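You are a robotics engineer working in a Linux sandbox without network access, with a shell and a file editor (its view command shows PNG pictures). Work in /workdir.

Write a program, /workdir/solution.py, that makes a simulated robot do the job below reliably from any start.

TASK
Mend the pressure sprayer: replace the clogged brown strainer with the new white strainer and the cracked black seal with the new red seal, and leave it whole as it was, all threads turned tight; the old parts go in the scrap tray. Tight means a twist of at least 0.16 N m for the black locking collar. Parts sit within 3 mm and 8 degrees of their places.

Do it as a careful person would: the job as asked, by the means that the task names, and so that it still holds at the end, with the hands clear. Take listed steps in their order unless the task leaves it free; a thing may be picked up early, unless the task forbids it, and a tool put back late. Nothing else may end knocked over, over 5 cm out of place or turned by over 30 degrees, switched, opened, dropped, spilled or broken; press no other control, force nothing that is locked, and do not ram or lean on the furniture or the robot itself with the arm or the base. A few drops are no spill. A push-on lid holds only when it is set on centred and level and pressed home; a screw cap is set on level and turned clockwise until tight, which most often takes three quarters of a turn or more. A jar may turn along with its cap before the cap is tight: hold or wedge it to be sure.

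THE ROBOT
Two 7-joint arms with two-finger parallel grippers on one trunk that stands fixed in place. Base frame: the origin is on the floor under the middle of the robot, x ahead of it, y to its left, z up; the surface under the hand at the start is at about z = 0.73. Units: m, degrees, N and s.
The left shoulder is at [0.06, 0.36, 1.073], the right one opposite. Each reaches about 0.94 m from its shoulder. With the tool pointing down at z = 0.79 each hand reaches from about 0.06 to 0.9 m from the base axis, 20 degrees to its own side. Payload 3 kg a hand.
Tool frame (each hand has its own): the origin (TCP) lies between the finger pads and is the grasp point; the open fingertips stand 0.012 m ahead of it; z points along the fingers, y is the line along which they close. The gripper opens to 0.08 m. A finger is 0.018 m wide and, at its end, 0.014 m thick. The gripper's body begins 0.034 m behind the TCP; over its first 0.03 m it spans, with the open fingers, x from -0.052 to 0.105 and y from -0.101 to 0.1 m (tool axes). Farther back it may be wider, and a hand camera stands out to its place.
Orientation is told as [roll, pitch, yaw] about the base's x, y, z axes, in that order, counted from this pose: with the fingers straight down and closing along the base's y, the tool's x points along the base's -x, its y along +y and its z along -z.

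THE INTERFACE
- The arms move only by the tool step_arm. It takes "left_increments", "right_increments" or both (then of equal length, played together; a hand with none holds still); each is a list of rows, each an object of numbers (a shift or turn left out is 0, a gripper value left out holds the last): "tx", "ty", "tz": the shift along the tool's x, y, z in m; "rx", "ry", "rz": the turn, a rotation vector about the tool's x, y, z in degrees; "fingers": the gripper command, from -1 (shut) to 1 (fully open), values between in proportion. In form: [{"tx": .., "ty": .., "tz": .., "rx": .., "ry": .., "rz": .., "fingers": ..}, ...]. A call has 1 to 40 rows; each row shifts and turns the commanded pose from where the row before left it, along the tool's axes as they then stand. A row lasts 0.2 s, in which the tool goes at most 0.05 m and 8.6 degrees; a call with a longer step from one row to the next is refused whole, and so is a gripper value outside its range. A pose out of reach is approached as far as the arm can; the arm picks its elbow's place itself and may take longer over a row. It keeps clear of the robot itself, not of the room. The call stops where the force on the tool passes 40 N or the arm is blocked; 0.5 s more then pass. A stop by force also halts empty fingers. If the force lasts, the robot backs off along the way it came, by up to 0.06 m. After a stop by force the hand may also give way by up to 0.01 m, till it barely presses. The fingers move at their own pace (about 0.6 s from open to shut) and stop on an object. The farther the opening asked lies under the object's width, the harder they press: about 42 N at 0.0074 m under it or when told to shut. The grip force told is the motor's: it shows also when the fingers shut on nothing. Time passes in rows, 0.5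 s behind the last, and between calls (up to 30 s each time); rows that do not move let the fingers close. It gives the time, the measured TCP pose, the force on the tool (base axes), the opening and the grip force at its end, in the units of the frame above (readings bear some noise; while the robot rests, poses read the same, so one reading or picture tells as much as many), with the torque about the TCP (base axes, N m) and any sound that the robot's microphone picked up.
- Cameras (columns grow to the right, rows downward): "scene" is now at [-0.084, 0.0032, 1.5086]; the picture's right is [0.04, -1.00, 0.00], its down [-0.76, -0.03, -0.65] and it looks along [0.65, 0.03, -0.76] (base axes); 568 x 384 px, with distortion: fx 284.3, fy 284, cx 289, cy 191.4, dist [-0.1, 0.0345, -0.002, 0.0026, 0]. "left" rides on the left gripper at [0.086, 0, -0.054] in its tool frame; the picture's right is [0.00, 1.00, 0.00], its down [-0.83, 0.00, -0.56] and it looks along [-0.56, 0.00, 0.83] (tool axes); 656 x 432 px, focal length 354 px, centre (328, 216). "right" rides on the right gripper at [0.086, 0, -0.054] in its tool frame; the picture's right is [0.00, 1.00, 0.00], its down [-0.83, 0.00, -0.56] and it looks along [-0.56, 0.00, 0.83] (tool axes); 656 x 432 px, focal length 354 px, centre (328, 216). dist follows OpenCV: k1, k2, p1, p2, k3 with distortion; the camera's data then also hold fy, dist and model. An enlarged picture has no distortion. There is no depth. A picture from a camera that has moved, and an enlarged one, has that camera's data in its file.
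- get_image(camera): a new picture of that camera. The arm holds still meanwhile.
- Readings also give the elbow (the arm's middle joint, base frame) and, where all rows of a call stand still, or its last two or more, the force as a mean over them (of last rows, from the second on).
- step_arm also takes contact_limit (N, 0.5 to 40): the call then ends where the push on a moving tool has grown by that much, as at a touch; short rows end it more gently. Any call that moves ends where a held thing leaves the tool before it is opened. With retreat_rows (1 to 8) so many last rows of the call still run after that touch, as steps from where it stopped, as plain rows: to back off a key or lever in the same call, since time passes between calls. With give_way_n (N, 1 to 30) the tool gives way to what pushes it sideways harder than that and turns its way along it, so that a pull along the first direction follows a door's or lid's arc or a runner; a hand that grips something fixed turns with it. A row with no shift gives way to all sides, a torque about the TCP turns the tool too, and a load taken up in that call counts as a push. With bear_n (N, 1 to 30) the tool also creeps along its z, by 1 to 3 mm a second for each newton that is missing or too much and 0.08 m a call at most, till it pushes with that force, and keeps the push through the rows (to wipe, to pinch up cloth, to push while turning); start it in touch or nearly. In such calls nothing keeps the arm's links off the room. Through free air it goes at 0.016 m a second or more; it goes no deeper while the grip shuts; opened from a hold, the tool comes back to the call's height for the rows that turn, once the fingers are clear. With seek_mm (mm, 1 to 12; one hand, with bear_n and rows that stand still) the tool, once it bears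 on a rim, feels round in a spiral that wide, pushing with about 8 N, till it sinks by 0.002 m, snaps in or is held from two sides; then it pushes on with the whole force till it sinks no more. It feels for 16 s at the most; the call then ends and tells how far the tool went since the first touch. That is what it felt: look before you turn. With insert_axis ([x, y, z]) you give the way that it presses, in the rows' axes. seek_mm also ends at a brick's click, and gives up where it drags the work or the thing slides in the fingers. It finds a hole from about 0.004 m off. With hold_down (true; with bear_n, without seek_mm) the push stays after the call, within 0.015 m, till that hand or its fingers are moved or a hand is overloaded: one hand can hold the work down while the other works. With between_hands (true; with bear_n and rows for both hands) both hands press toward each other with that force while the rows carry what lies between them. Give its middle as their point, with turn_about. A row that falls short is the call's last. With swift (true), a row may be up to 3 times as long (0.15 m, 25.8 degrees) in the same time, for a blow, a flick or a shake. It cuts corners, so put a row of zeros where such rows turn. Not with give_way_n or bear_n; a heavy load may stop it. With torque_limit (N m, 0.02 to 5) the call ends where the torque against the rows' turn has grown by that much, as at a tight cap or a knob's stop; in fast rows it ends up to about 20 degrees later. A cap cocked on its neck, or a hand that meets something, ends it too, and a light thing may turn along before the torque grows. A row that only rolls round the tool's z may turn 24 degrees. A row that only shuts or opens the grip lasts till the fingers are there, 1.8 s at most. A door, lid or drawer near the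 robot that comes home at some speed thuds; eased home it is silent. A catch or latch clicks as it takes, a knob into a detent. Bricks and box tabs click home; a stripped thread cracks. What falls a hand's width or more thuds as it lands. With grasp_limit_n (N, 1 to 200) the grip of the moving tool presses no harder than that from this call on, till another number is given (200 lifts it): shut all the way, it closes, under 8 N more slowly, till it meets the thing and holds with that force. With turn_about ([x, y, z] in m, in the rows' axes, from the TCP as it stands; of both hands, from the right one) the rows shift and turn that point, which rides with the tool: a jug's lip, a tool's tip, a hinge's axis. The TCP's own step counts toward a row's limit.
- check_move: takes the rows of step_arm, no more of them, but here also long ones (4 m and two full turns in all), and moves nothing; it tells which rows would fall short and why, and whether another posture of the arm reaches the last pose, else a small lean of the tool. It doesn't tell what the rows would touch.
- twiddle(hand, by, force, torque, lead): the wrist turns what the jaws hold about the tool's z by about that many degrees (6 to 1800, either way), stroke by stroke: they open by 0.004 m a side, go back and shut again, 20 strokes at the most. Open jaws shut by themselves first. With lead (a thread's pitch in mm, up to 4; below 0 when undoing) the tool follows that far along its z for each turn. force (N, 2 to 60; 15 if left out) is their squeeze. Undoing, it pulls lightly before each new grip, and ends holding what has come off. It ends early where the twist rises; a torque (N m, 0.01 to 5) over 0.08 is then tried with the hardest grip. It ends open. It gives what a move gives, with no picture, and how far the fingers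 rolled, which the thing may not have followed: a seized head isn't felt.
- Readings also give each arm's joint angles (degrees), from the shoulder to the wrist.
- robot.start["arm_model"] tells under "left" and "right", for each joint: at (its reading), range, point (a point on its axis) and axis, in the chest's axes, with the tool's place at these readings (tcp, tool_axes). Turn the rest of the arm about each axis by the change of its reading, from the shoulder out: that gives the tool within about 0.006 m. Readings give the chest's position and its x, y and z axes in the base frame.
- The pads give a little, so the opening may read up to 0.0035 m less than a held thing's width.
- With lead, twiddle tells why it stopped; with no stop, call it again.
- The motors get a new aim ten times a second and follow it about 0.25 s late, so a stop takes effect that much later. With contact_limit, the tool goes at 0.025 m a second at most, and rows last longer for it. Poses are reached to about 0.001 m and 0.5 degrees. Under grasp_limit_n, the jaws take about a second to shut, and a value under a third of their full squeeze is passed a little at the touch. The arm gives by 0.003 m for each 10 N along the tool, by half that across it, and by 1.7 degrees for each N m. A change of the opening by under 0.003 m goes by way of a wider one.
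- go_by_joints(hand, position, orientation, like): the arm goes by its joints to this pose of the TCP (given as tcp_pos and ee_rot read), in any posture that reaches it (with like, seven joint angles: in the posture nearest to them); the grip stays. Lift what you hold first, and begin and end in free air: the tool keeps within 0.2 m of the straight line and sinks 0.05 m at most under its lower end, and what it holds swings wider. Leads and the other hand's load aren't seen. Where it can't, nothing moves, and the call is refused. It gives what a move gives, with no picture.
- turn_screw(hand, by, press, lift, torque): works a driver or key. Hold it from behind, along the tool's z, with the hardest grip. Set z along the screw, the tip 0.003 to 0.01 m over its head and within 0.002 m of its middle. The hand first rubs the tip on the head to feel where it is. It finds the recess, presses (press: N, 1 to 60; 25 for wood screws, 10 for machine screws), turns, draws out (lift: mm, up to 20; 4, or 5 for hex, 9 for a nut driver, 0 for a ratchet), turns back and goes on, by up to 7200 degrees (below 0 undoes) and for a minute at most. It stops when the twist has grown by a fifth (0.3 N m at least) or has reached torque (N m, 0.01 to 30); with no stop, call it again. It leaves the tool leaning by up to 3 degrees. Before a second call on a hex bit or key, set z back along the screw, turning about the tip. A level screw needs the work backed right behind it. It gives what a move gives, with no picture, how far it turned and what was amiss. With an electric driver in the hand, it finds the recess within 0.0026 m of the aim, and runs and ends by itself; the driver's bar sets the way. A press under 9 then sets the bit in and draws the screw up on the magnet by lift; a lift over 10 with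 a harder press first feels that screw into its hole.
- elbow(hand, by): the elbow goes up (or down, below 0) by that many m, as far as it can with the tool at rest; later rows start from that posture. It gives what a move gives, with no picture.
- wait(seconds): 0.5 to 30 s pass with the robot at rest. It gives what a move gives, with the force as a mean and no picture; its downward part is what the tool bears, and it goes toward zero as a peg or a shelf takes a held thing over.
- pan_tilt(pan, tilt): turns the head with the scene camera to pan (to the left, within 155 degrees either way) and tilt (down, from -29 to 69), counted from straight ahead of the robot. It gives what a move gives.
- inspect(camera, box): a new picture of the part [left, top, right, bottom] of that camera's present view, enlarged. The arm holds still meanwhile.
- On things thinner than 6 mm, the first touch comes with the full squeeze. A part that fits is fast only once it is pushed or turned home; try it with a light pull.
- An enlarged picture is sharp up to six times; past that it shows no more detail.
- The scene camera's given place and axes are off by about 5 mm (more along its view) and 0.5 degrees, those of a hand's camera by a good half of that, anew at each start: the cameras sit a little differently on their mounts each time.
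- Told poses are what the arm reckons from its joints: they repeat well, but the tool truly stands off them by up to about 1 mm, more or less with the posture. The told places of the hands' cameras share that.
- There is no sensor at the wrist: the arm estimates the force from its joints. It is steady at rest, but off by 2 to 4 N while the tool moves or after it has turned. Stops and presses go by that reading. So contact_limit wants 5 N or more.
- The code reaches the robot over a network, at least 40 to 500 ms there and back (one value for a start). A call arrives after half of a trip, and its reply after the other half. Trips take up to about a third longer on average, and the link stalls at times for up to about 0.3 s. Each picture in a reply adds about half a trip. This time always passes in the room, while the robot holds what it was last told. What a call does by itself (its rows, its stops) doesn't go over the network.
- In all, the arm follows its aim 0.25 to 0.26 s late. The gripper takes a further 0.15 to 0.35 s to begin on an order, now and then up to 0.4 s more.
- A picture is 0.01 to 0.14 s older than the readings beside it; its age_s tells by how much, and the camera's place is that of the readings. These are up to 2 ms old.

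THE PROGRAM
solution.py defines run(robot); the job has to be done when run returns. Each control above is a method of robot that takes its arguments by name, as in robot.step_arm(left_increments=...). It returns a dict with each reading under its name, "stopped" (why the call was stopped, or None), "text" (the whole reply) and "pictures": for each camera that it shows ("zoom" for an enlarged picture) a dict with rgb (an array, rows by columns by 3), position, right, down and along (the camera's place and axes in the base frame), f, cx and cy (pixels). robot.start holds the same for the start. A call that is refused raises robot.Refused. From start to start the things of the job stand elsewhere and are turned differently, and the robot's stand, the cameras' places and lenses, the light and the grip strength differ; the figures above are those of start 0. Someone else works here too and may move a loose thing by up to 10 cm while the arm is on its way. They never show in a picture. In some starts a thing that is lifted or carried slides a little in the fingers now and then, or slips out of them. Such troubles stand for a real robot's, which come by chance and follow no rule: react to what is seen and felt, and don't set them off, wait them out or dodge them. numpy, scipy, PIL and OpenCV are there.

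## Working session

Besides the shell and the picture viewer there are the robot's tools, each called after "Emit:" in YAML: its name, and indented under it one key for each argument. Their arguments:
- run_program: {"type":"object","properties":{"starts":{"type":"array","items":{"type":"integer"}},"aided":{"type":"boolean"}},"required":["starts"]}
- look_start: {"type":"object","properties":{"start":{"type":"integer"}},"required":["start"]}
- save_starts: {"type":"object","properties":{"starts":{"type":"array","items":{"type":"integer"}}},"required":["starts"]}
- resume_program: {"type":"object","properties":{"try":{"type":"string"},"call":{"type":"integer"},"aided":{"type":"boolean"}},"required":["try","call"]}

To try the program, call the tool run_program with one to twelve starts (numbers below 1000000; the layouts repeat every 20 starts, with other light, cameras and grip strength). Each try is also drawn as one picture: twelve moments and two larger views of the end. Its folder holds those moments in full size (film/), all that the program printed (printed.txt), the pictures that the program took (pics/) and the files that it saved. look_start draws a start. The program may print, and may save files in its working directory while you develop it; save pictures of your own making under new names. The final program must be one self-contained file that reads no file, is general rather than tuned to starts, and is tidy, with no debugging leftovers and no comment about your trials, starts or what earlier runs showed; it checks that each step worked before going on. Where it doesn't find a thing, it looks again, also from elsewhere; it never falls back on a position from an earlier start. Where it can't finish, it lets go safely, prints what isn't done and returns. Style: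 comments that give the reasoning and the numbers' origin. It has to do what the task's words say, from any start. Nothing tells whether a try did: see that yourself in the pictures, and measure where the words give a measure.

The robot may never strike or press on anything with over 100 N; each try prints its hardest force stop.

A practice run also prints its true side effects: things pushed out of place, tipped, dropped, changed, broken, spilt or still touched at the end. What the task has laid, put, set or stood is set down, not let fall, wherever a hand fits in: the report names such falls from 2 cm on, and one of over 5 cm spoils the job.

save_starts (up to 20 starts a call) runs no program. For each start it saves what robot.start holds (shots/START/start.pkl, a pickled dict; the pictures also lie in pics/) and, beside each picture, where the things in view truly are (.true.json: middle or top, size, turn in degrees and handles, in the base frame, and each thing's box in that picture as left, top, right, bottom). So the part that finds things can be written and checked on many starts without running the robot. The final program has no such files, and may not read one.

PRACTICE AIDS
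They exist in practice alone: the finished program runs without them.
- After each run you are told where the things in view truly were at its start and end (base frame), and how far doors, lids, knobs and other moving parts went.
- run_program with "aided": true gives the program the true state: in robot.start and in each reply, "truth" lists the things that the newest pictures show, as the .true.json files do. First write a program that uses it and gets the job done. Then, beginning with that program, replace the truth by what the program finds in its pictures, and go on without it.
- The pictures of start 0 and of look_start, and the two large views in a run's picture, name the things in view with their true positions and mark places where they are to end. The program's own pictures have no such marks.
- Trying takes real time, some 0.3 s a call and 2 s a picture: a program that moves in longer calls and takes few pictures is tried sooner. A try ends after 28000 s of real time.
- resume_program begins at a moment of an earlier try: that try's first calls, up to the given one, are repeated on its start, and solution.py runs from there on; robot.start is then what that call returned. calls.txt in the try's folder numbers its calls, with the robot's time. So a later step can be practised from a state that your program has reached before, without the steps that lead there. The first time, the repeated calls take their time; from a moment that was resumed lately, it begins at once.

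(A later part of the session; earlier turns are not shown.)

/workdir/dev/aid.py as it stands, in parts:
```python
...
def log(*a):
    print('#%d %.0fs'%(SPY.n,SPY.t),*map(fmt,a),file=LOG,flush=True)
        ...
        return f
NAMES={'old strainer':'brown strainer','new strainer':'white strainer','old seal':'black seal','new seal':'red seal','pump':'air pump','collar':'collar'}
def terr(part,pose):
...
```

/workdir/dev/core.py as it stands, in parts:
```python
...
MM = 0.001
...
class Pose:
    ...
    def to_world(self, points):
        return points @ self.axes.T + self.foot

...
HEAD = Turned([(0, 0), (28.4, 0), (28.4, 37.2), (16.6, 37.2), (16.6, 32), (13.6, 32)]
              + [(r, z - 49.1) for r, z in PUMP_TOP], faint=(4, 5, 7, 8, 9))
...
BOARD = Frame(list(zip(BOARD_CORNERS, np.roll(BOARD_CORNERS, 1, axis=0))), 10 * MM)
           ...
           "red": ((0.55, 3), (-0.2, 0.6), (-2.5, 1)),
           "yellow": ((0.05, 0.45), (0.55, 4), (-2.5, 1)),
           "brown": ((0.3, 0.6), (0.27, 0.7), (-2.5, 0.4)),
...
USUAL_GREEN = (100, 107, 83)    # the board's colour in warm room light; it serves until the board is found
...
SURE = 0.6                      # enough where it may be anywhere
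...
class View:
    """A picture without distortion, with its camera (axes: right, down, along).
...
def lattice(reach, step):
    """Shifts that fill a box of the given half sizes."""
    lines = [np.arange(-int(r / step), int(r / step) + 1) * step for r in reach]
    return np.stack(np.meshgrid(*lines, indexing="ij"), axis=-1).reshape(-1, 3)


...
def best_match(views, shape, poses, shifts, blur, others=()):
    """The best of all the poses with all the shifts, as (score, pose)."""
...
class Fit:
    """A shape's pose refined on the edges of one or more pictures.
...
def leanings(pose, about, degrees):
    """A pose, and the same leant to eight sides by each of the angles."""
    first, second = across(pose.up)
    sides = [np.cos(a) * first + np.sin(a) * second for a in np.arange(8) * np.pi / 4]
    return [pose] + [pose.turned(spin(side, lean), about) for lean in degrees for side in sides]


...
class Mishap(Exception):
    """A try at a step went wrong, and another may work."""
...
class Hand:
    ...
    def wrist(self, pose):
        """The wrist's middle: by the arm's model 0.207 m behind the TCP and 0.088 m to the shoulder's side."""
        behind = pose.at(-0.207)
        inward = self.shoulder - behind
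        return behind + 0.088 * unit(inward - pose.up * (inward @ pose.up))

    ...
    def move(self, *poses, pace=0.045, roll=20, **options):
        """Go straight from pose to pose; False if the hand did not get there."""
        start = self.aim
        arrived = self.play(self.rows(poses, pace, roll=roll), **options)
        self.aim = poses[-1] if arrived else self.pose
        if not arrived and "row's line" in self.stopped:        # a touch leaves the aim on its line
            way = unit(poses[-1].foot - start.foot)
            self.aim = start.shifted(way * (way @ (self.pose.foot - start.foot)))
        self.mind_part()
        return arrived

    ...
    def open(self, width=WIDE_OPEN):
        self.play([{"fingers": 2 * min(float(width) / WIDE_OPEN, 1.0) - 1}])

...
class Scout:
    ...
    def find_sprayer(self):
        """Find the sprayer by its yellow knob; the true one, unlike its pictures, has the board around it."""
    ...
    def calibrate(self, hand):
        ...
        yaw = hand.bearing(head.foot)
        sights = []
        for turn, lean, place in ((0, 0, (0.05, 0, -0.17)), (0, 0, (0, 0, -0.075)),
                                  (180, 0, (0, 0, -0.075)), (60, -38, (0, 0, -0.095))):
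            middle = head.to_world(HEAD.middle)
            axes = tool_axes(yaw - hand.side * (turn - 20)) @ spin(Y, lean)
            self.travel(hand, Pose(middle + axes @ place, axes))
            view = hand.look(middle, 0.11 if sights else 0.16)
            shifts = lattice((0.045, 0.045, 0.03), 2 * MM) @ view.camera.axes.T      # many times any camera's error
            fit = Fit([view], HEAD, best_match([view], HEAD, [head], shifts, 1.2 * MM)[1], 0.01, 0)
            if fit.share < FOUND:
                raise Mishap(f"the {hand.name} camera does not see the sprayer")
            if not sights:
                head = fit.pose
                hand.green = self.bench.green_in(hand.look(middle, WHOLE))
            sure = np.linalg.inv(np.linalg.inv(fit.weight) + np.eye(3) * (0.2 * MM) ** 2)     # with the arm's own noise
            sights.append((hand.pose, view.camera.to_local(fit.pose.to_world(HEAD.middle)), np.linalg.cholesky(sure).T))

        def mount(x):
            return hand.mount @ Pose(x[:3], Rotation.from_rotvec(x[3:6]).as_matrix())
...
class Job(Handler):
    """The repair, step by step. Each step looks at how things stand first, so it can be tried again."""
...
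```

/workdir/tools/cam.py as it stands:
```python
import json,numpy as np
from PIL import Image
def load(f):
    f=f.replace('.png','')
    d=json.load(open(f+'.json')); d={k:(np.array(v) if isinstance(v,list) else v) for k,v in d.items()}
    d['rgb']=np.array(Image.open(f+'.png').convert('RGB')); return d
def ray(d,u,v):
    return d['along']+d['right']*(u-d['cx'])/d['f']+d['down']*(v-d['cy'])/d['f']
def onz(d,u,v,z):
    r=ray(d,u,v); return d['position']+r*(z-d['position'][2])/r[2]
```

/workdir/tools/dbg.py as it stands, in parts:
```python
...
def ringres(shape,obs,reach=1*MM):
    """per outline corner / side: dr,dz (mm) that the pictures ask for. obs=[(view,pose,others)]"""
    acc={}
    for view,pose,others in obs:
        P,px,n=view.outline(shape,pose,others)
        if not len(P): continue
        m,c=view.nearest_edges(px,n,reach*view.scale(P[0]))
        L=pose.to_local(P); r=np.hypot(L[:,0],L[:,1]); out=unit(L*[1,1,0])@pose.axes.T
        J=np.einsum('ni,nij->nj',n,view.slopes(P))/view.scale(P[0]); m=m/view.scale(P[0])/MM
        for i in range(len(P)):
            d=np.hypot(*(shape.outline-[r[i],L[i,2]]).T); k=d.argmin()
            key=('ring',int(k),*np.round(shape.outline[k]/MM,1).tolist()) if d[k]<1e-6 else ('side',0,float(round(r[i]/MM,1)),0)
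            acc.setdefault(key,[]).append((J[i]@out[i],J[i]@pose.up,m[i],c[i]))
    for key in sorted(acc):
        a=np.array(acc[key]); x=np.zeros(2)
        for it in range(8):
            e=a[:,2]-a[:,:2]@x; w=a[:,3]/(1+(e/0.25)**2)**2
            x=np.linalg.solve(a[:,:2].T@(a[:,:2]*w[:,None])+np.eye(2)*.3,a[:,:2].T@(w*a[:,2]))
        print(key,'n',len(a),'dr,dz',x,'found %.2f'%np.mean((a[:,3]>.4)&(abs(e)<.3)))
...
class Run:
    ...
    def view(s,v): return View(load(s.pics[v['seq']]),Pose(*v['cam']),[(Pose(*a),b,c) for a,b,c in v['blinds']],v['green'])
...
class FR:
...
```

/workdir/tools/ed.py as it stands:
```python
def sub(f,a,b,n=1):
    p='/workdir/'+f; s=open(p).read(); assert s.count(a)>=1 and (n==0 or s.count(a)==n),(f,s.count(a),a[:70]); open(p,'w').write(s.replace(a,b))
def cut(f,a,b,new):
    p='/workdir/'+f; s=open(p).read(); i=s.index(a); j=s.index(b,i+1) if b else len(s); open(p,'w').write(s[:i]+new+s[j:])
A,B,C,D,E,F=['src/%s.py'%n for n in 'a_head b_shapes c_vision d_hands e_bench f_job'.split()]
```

```bash
cd /workdir/tools && python3 - <<'EOF'
from ed import *
cut(F,'''            shifts = lattice((0.045, 0.045, 0.03)''','''                raise Mishap(f"the {hand.name} camera does not''','''            seen = head                     # sought over many times any camera's error, then finely for its depth
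            for reach, step in (((0.045, 0.045, 0.03), 2 * MM), ((0.006, 0.006, 0.012), 0.7 * MM)):
                _, seen = best_match([view], HEAD, [seen], lattice(reach, step) @ view.camera.axes.T, 0.7 * step)
            fit = Fit([view], HEAD, seen, 0.01, 0, reach=MM)
            if fit.share < SURE:
''')
sub(D,'''        self.aim = poses[-1] if arrived else self.pose
        if not arrived and "row's line"''','''        self.aim = poses[-1] if arrived else self.pose
        if not arrived and "blocked" in self.stopped:
            self.barred.append(self.wrist(poses[-1]))
        if not arrived and "row's line"''')
EOF
cd /workdir; cat > /tmp/c3.py <<'EOF'
from dbg import *
n=0
for d in sorted(glob.glob('/workdir/runs/02[389]_start*')):
    a,b=d.split('/')[-1].split('_start'); R=Run(int(a),int(b))
    for l in open(d+'/log.txt'):
        if ' rec r' in l and ' OK ' in l:
            k=int(l.split(' rec r')[1].split()[0]); r=R[k]; n+=1
            _,g=best_match(r.views,r.shape,leanings(r.pose,r.pose.to_world(r.shape.middle),[4]),lattice([6*MM]*3,MM),.6*MM,r.others)
            f=Fit(r.views,r.shape,g,3*MM,5,r.others)
            if f.share>r.share+.08 and 'shown' not in l: print(a,b,l.split(' rec ')[1][:50],'%.2f %.2f'%(f.share,f.score),(f.pose.to_world(r.shape.middle)-r.pose.to_world(r.shape.middle))/MM)
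print(n)
EOF
time ./py /tmp/c3.py
```

```text
023 64 r170 is_scrapped old seal OK 0.88 sc 0.68 tint 0.9 0.96 0.69 [ 0.14  0.3  -0.35]
028 101 r126 take pump OK 0.70 sc 0.59 0.30 tint 0.92 [76. 0.86 0.62 [-0.2  1.5  0.7]
028 107 r120 take pump OK 0.69 sc 0.61 0.27 tint 0.89 [74. 0.84 0.63 [-0.03  2.07  0.99]
029 114 r58 see_on_tank old strainer OK 0.72 sc 0.51 tint  0.87 0.61 [-2.59  1.69  2.38]
029 114 r111 take pump OK 0.62 sc 0.58 0.38 tint 0.88 [74. 0.80 0.60 [0.06 1.59 0.82]
029 114 r159 is_scrapped old seal OK 0.87 sc 0.67 tint 0.9 0.97 0.71 [ 0.17  0.35 -0.3 ]
029 127 r85 hand_over new strainer OK 0.66 sc 0.65 tint 0. 0.87 0.70 [-0.62  1.38 -0.83]
958
real	1m32.813s
user	3m0.420s
sys	0m1.478s
```

Emit:
save_starts:
  starts: [5000,5001,5002,5003,5004,5005,5006,5007,5008,5009,5010,5011,5012,5013,5014,5015,5016,5017,5018,5019]

```text
shots/5000: start.pkl, pics/000_scene.true.json, pics/000_right.true.json, pics/000_left.true.json
shots/5001: start.pkl, pics/000_scene.true.json, pics/000_right.true.json, pics/000_left.true.json
shots/5002: start.pkl, pics/000_scene.true.json, pics/000_right.true.json, pics/000_left.true.json
shots/5003: start.pkl, pics/000_scene.true.json, pics/000_right.true.json, pics/000_left.true.json
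shots/5004: start.pkl, pics/000_scene.true.json, pics/000_right.true.json, pics/000_left.true.json
shots/5005: start.pkl, pics/000_scene.true.json, pics/000_right.true.json, pics/000_left.true.json
shots/5006: start.pkl, pics/000_scene.true.json, pics/000_right.true.json, pics/000_left.true.json
shots/5007: start.pkl, pics/000_scene.true.json, pics/000_right.true.json, pics/000_left.true.json
shots/5008: start.pkl, pics/000_scene.true.json, pics/000_right.true.json, pics/000_left.true.json
shots/5009: start.pkl, pics/000_scene.true.json, pics/000_right.true.json, pics/000_left.true.json
shots/5010: start.pkl, pics/000_scene.true.json, pics/000_right.true.json, pics/000_left.true.json
shots/5011: start.pkl, pics/000_scene.true.json, pics/000_right.true.json, pics/000_left.true.json
shots/5012: start.pkl, pics/000_scene.true.json, pics/000_right.true.json, pics/000_left.true.json
shots/5013: start.pkl, pics/000_scene.true.json, pics/000_right.true.json, pics/000_left.true.json
shots/5014: start.pkl, pics/000_scene.true.json, pics/000_right.true.json, pics/000_left.true.json
shots/5015: start.pkl, pics/000_scene.true.json, pics/000_right.true.json, pics/000_left.true.json
shots/5016: start.pkl, pics/000_scene.true.json, pics/000_right.true.json, pics/000_left.true.json
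shots/5017: start.pkl, pics/000_scene.true.json, pics/000_right.true.json, pics/000_left.true.json
shots/5018: start.pkl, pics/000_scene.true.json, pics/000_right.true.json, pics/000_left.true.json
shots/5019: start.pkl, pics/000_scene.true.json, pics/000_right.true.json, pics/000_left.true.json
```

Emit:
save_starts:
  starts: [5020,5021,5022,5023,5024,5025,5026,5027,5028,5029,5030,5031,5032,5033,5034,5035,5036,5037,5038,5039]

```text
shots/5020: start.pkl, pics/000_scene.true.json, pics/000_right.true.json, pics/000_left.true.json
shots/5021: start.pkl, pics/000_scene.true.json, pics/000_right.true.json, pics/000_left.true.json
shots/5022: start.pkl, pics/000_scene.true.json, pics/000_right.true.json, pics/000_left.true.json
shots/5023: start.pkl, pics/000_scene.true.json, pics/000_right.true.json, pics/000_left.true.json
shots/5024: start.pkl, pics/000_scene.true.json, pics/000_right.true.json, pics/000_left.true.json
shots/5025: start.pkl, pics/000_scene.true.json, pics/000_right.true.json, pics/000_left.true.json
shots/5026: start.pkl, pics/000_scene.true.json, pics/000_right.true.json, pics/000_left.true.json
shots/5027: start.pkl, pics/000_scene.true.json, pics/000_right.true.json, pics/000_left.true.json
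shots/5028: start.pkl, pics/000_scene.true.json, pics/000_right.true.json, pics/000_left.true.json
shots/5029: start.pkl, pics/000_scene.true.json, pics/000_right.true.json, pics/000_left.true.json
shots/5030: start.pkl, pics/000_scene.true.json, pics/000_right.true.json, pics/000_left.true.json
shots/5031: start.pkl, pics/000_scene.true.json, pics/000_right.true.json, pics/000_left.true.json
shots/5032: start.pkl, pics/000_scene.true.json, pics/000_right.true.json, pics/000_left.true.json
shots/5033: start.pkl, pics/000_scene.true.json, pics/000_right.true.json, pics/000_left.true.json
shots/5034: start.pkl, pics/000_scene.true.json, pics/000_right.true.json, pics/000_left.true.json
shots/5035: start.pkl, pics/000_scene.true.json, pics/000_right.true.json, pics/000_left.true.json
shots/5036: start.pkl, pics/000_scene.true.json, pics/000_right.true.json, pics/000_left.true.json
shots/5037: start.pkl, pics/000_scene.true.json, pics/000_right.true.json, pics/000_left.true.json
shots/5038: start.pkl, pics/000_scene.true.json, pics/000_right.true.json, pics/000_left.true.json
shots/5039: start.pkl, pics/000_scene.true.json, pics/000_right.true.json, pics/000_left.true.json
```

```bash
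cd /workdir; cat > /tmp/col.py <<'EOF'
from dbg import *
# colours of the parts against the board, in all recorded accepted views
acc={}; greens={'scene':[],'hand':[]}
for d in sorted(glob.glob('/workdir/runs/02[2-9]_start*')):
    a,b=d.split('/')[-1].split('_start')
    try: R=Run(int(a),int(b))
    except Exception: continue
    per={}
    for l in open(d+'/log.txt'):
        if ' rec r' in l and ' OK ' in l and ('take ' in l or 'see_on_tank' in l):
            w=l.split(' rec ')[1].split(); name=l.split(' rec ')[1].split(' OK')[0].split(' ',1)[1]
            per.setdefault(name,[]).append((float(w[w.index('tint')+1]),float(w[w.index('OK')+1])))
    for k,v in per.items(): acc.setdefault(k,[]).append((*np.min(v,axis=0),int(b)))
    g={tuple(v['green']) for r in R.R if r['who']=='room' for v in r['views']}
    greens['hand']+=list(g)
for k,v in sorted(acc.items()):
    v=np.array(v); print(k,len(v),'tint',np.sort(v[:,0])[:4],'share',np.sort(v[:,1])[:4])
def c(g): g=np.log((np.array(g)+4)/(np.array(USUAL_GREEN)+4)); return np.c_[g[:,0]-g[:,1],g[:,1]-g[:,2],g.mean(1)]
x=c(greens['hand']); print('hand green',x.min(0),x.max(0))
K=[]
for d in sorted(glob.glob('/workdir/shots/*/start.pkl')):
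    s=int(d.split('/')[-2]); p=dict(pickle.load(open(d,'rb'))['pictures']['scene']); v=View(p)
    T=[t for vv in json.load(open(d[:-9]+'pics/000_scene.true.json')).values() if isinstance(vv,list) for t in vv if isinstance(t,dict) and 'air pump' in t['name']]
    if not T: continue
    l,t,r,b=np.int32(T[0]['box']); px=p['rgb'][t:b+1,l:r+1].reshape(-1,3).astype(float); x=c(px); i=np.argsort(-x[:,1])[:12]; K.append(np.r_[np.median(x[i],0),s])
K=np.array(K); K=K[K[:,1]>.3]; print(len(K),'knob',K.min(0),K.max(0),K.mean(0),K.std(0))
EOF
./py /tmp/col.py
```

```text
see_on_tank collar 63 tint [0.73 0.75 0.75 0.77] share [0.81 0.81 0.83 0.83]
see_on_tank new seal 57 tint [0.87 0.92 0.92 0.93] share [0.88 0.88 0.89 0.9 ]
see_on_tank new strainer 59 tint [0.66 0.7  0.7  0.7 ] share [0.46 0.46 0.76 0.79]
see_on_tank old seal 63 tint [0.53 0.53 0.58 0.59] share [0.78 0.79 0.8  0.8 ]
see_on_tank old strainer 62 tint [0.58 0.64 0.65 0.66] share [0.71 0.72 0.78 0.79]
see_on_tank pump 63 tint [0.79 0.81 0.81 0.81] share [0.71 0.76 0.79 0.8 ]
take collar 51 tint [0.75 0.76 0.79 0.79] share [0.64 0.69 0.86 0.87]
take new seal 58 tint [0.97 0.97 0.98 0.98] share [0.9  0.91 0.91 0.91]
take new strainer 60 tint [0.5  0.59 0.59 0.62] share [0.47 0.7  0.76 0.77]
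take old seal 6 tint [0.68 0.95 0.96 0.97] share [0.88 0.9  0.93 0.94]
take old strainer 4 tint [0.68 0.88 0.91 0.96] share [0.76 0.83 0.92 0.96]
take pump 55 tint [0.53 0.82 0.83 0.83] share [0.62 0.67 0.67 0.69]
hand green [-0.09 -0.11 -0.77] [0.12 0.04 0.44]
60 knob [ 0.18  1.83 -1.35  0.  ] [   0.4     2.88   -0.71 5039.  ] [   0.33    2.45   -1.17 3349.5 ] [   0.04    0.25    0.13 2361.76]
```

```bash
cd /workdir; sed -i 's/"yellow": ((0.05, 0.45), (0.55, 4)/"yellow": ((0.0, 0.55), (0.55, 4)/' src/b_shapes.py; cat > /tmp/fs.py <<'EOF'
from dbg import *
import core
out=[]
for d in sorted(glob.glob('/workdir/runs/02[2-589]_start*')):
    a,b=d.split('/')[-1].split('_start'); R=Run(int(a),int(b)); J=Job(FR(int(b)))
    k=R.R[0]['views'][0]['seq']; seq=iter(range(k,k+5))
    J.head.look=lambda p,s:View(load(R.pics[next(seq)]))
    sc=[]; bm=core.best_match
    def spy(v,shape,*a,**kw):
        r=bm(v,shape,*a,**kw); sc.append((shape,r[0])); return r
    core.best_match=spy; t=time.time()
    J.find_sprayer(); core.best_match=bm
    H=[s for sh,s in sc if sh is HEAD]; Bd=[s for sh,s in sc if sh is BOARD]; tot=sorted(np.add(H[:len(Bd)],Bd))[::-1]
    out.append((H[-1],tot[0],tot[0]-tot[1],len(H)-len(Bd),len(Bd),time.time()-t))
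out=np.array(out); print(len(out),out.min(0),out.mean(0),out.max(0),out.std(0),sep='\n')
EOF
./py /tmp/fs.py
```

```text
64
[0.56 1.09 0.52 1.   5.   0.81]
[ 0.65  1.25  0.74  1.   10.84  0.95]
[ 0.72  1.36  0.94  1.   26.    1.3 ]
[0.03 0.06 0.11 0.   4.88 0.11]
```

```bash
cd /workdir && awk 'length>120' src/*.py | head && wc -l src/*.py && cat mk
```

```text
   188 src/a_head.py
   122 src/b_shapes.py
   248 src/c_vision.py
   403 src/d_hands.py
   205 src/e_bench.py
   881 src/f_job.py
  2047 total
#!/bin/bash
# ./mk [extra dev files]: dev build with logging;  ./mk final: clean build
cd /workdir; ./build.sh
if [ "$1" = final ]; then cp dev/core.py solution.py; else cat dev/core.py dev/aid.py "$@" > solution.py; fi
cd /tmp && python3 -c "import solution" && wc -l /workdir/solution.py
```

```bash
cd /workdir && ./mk && rm -rf /tmp/src_030 && cp -r src /tmp/src_030
```

```text
2152 /workdir/solution.py
```

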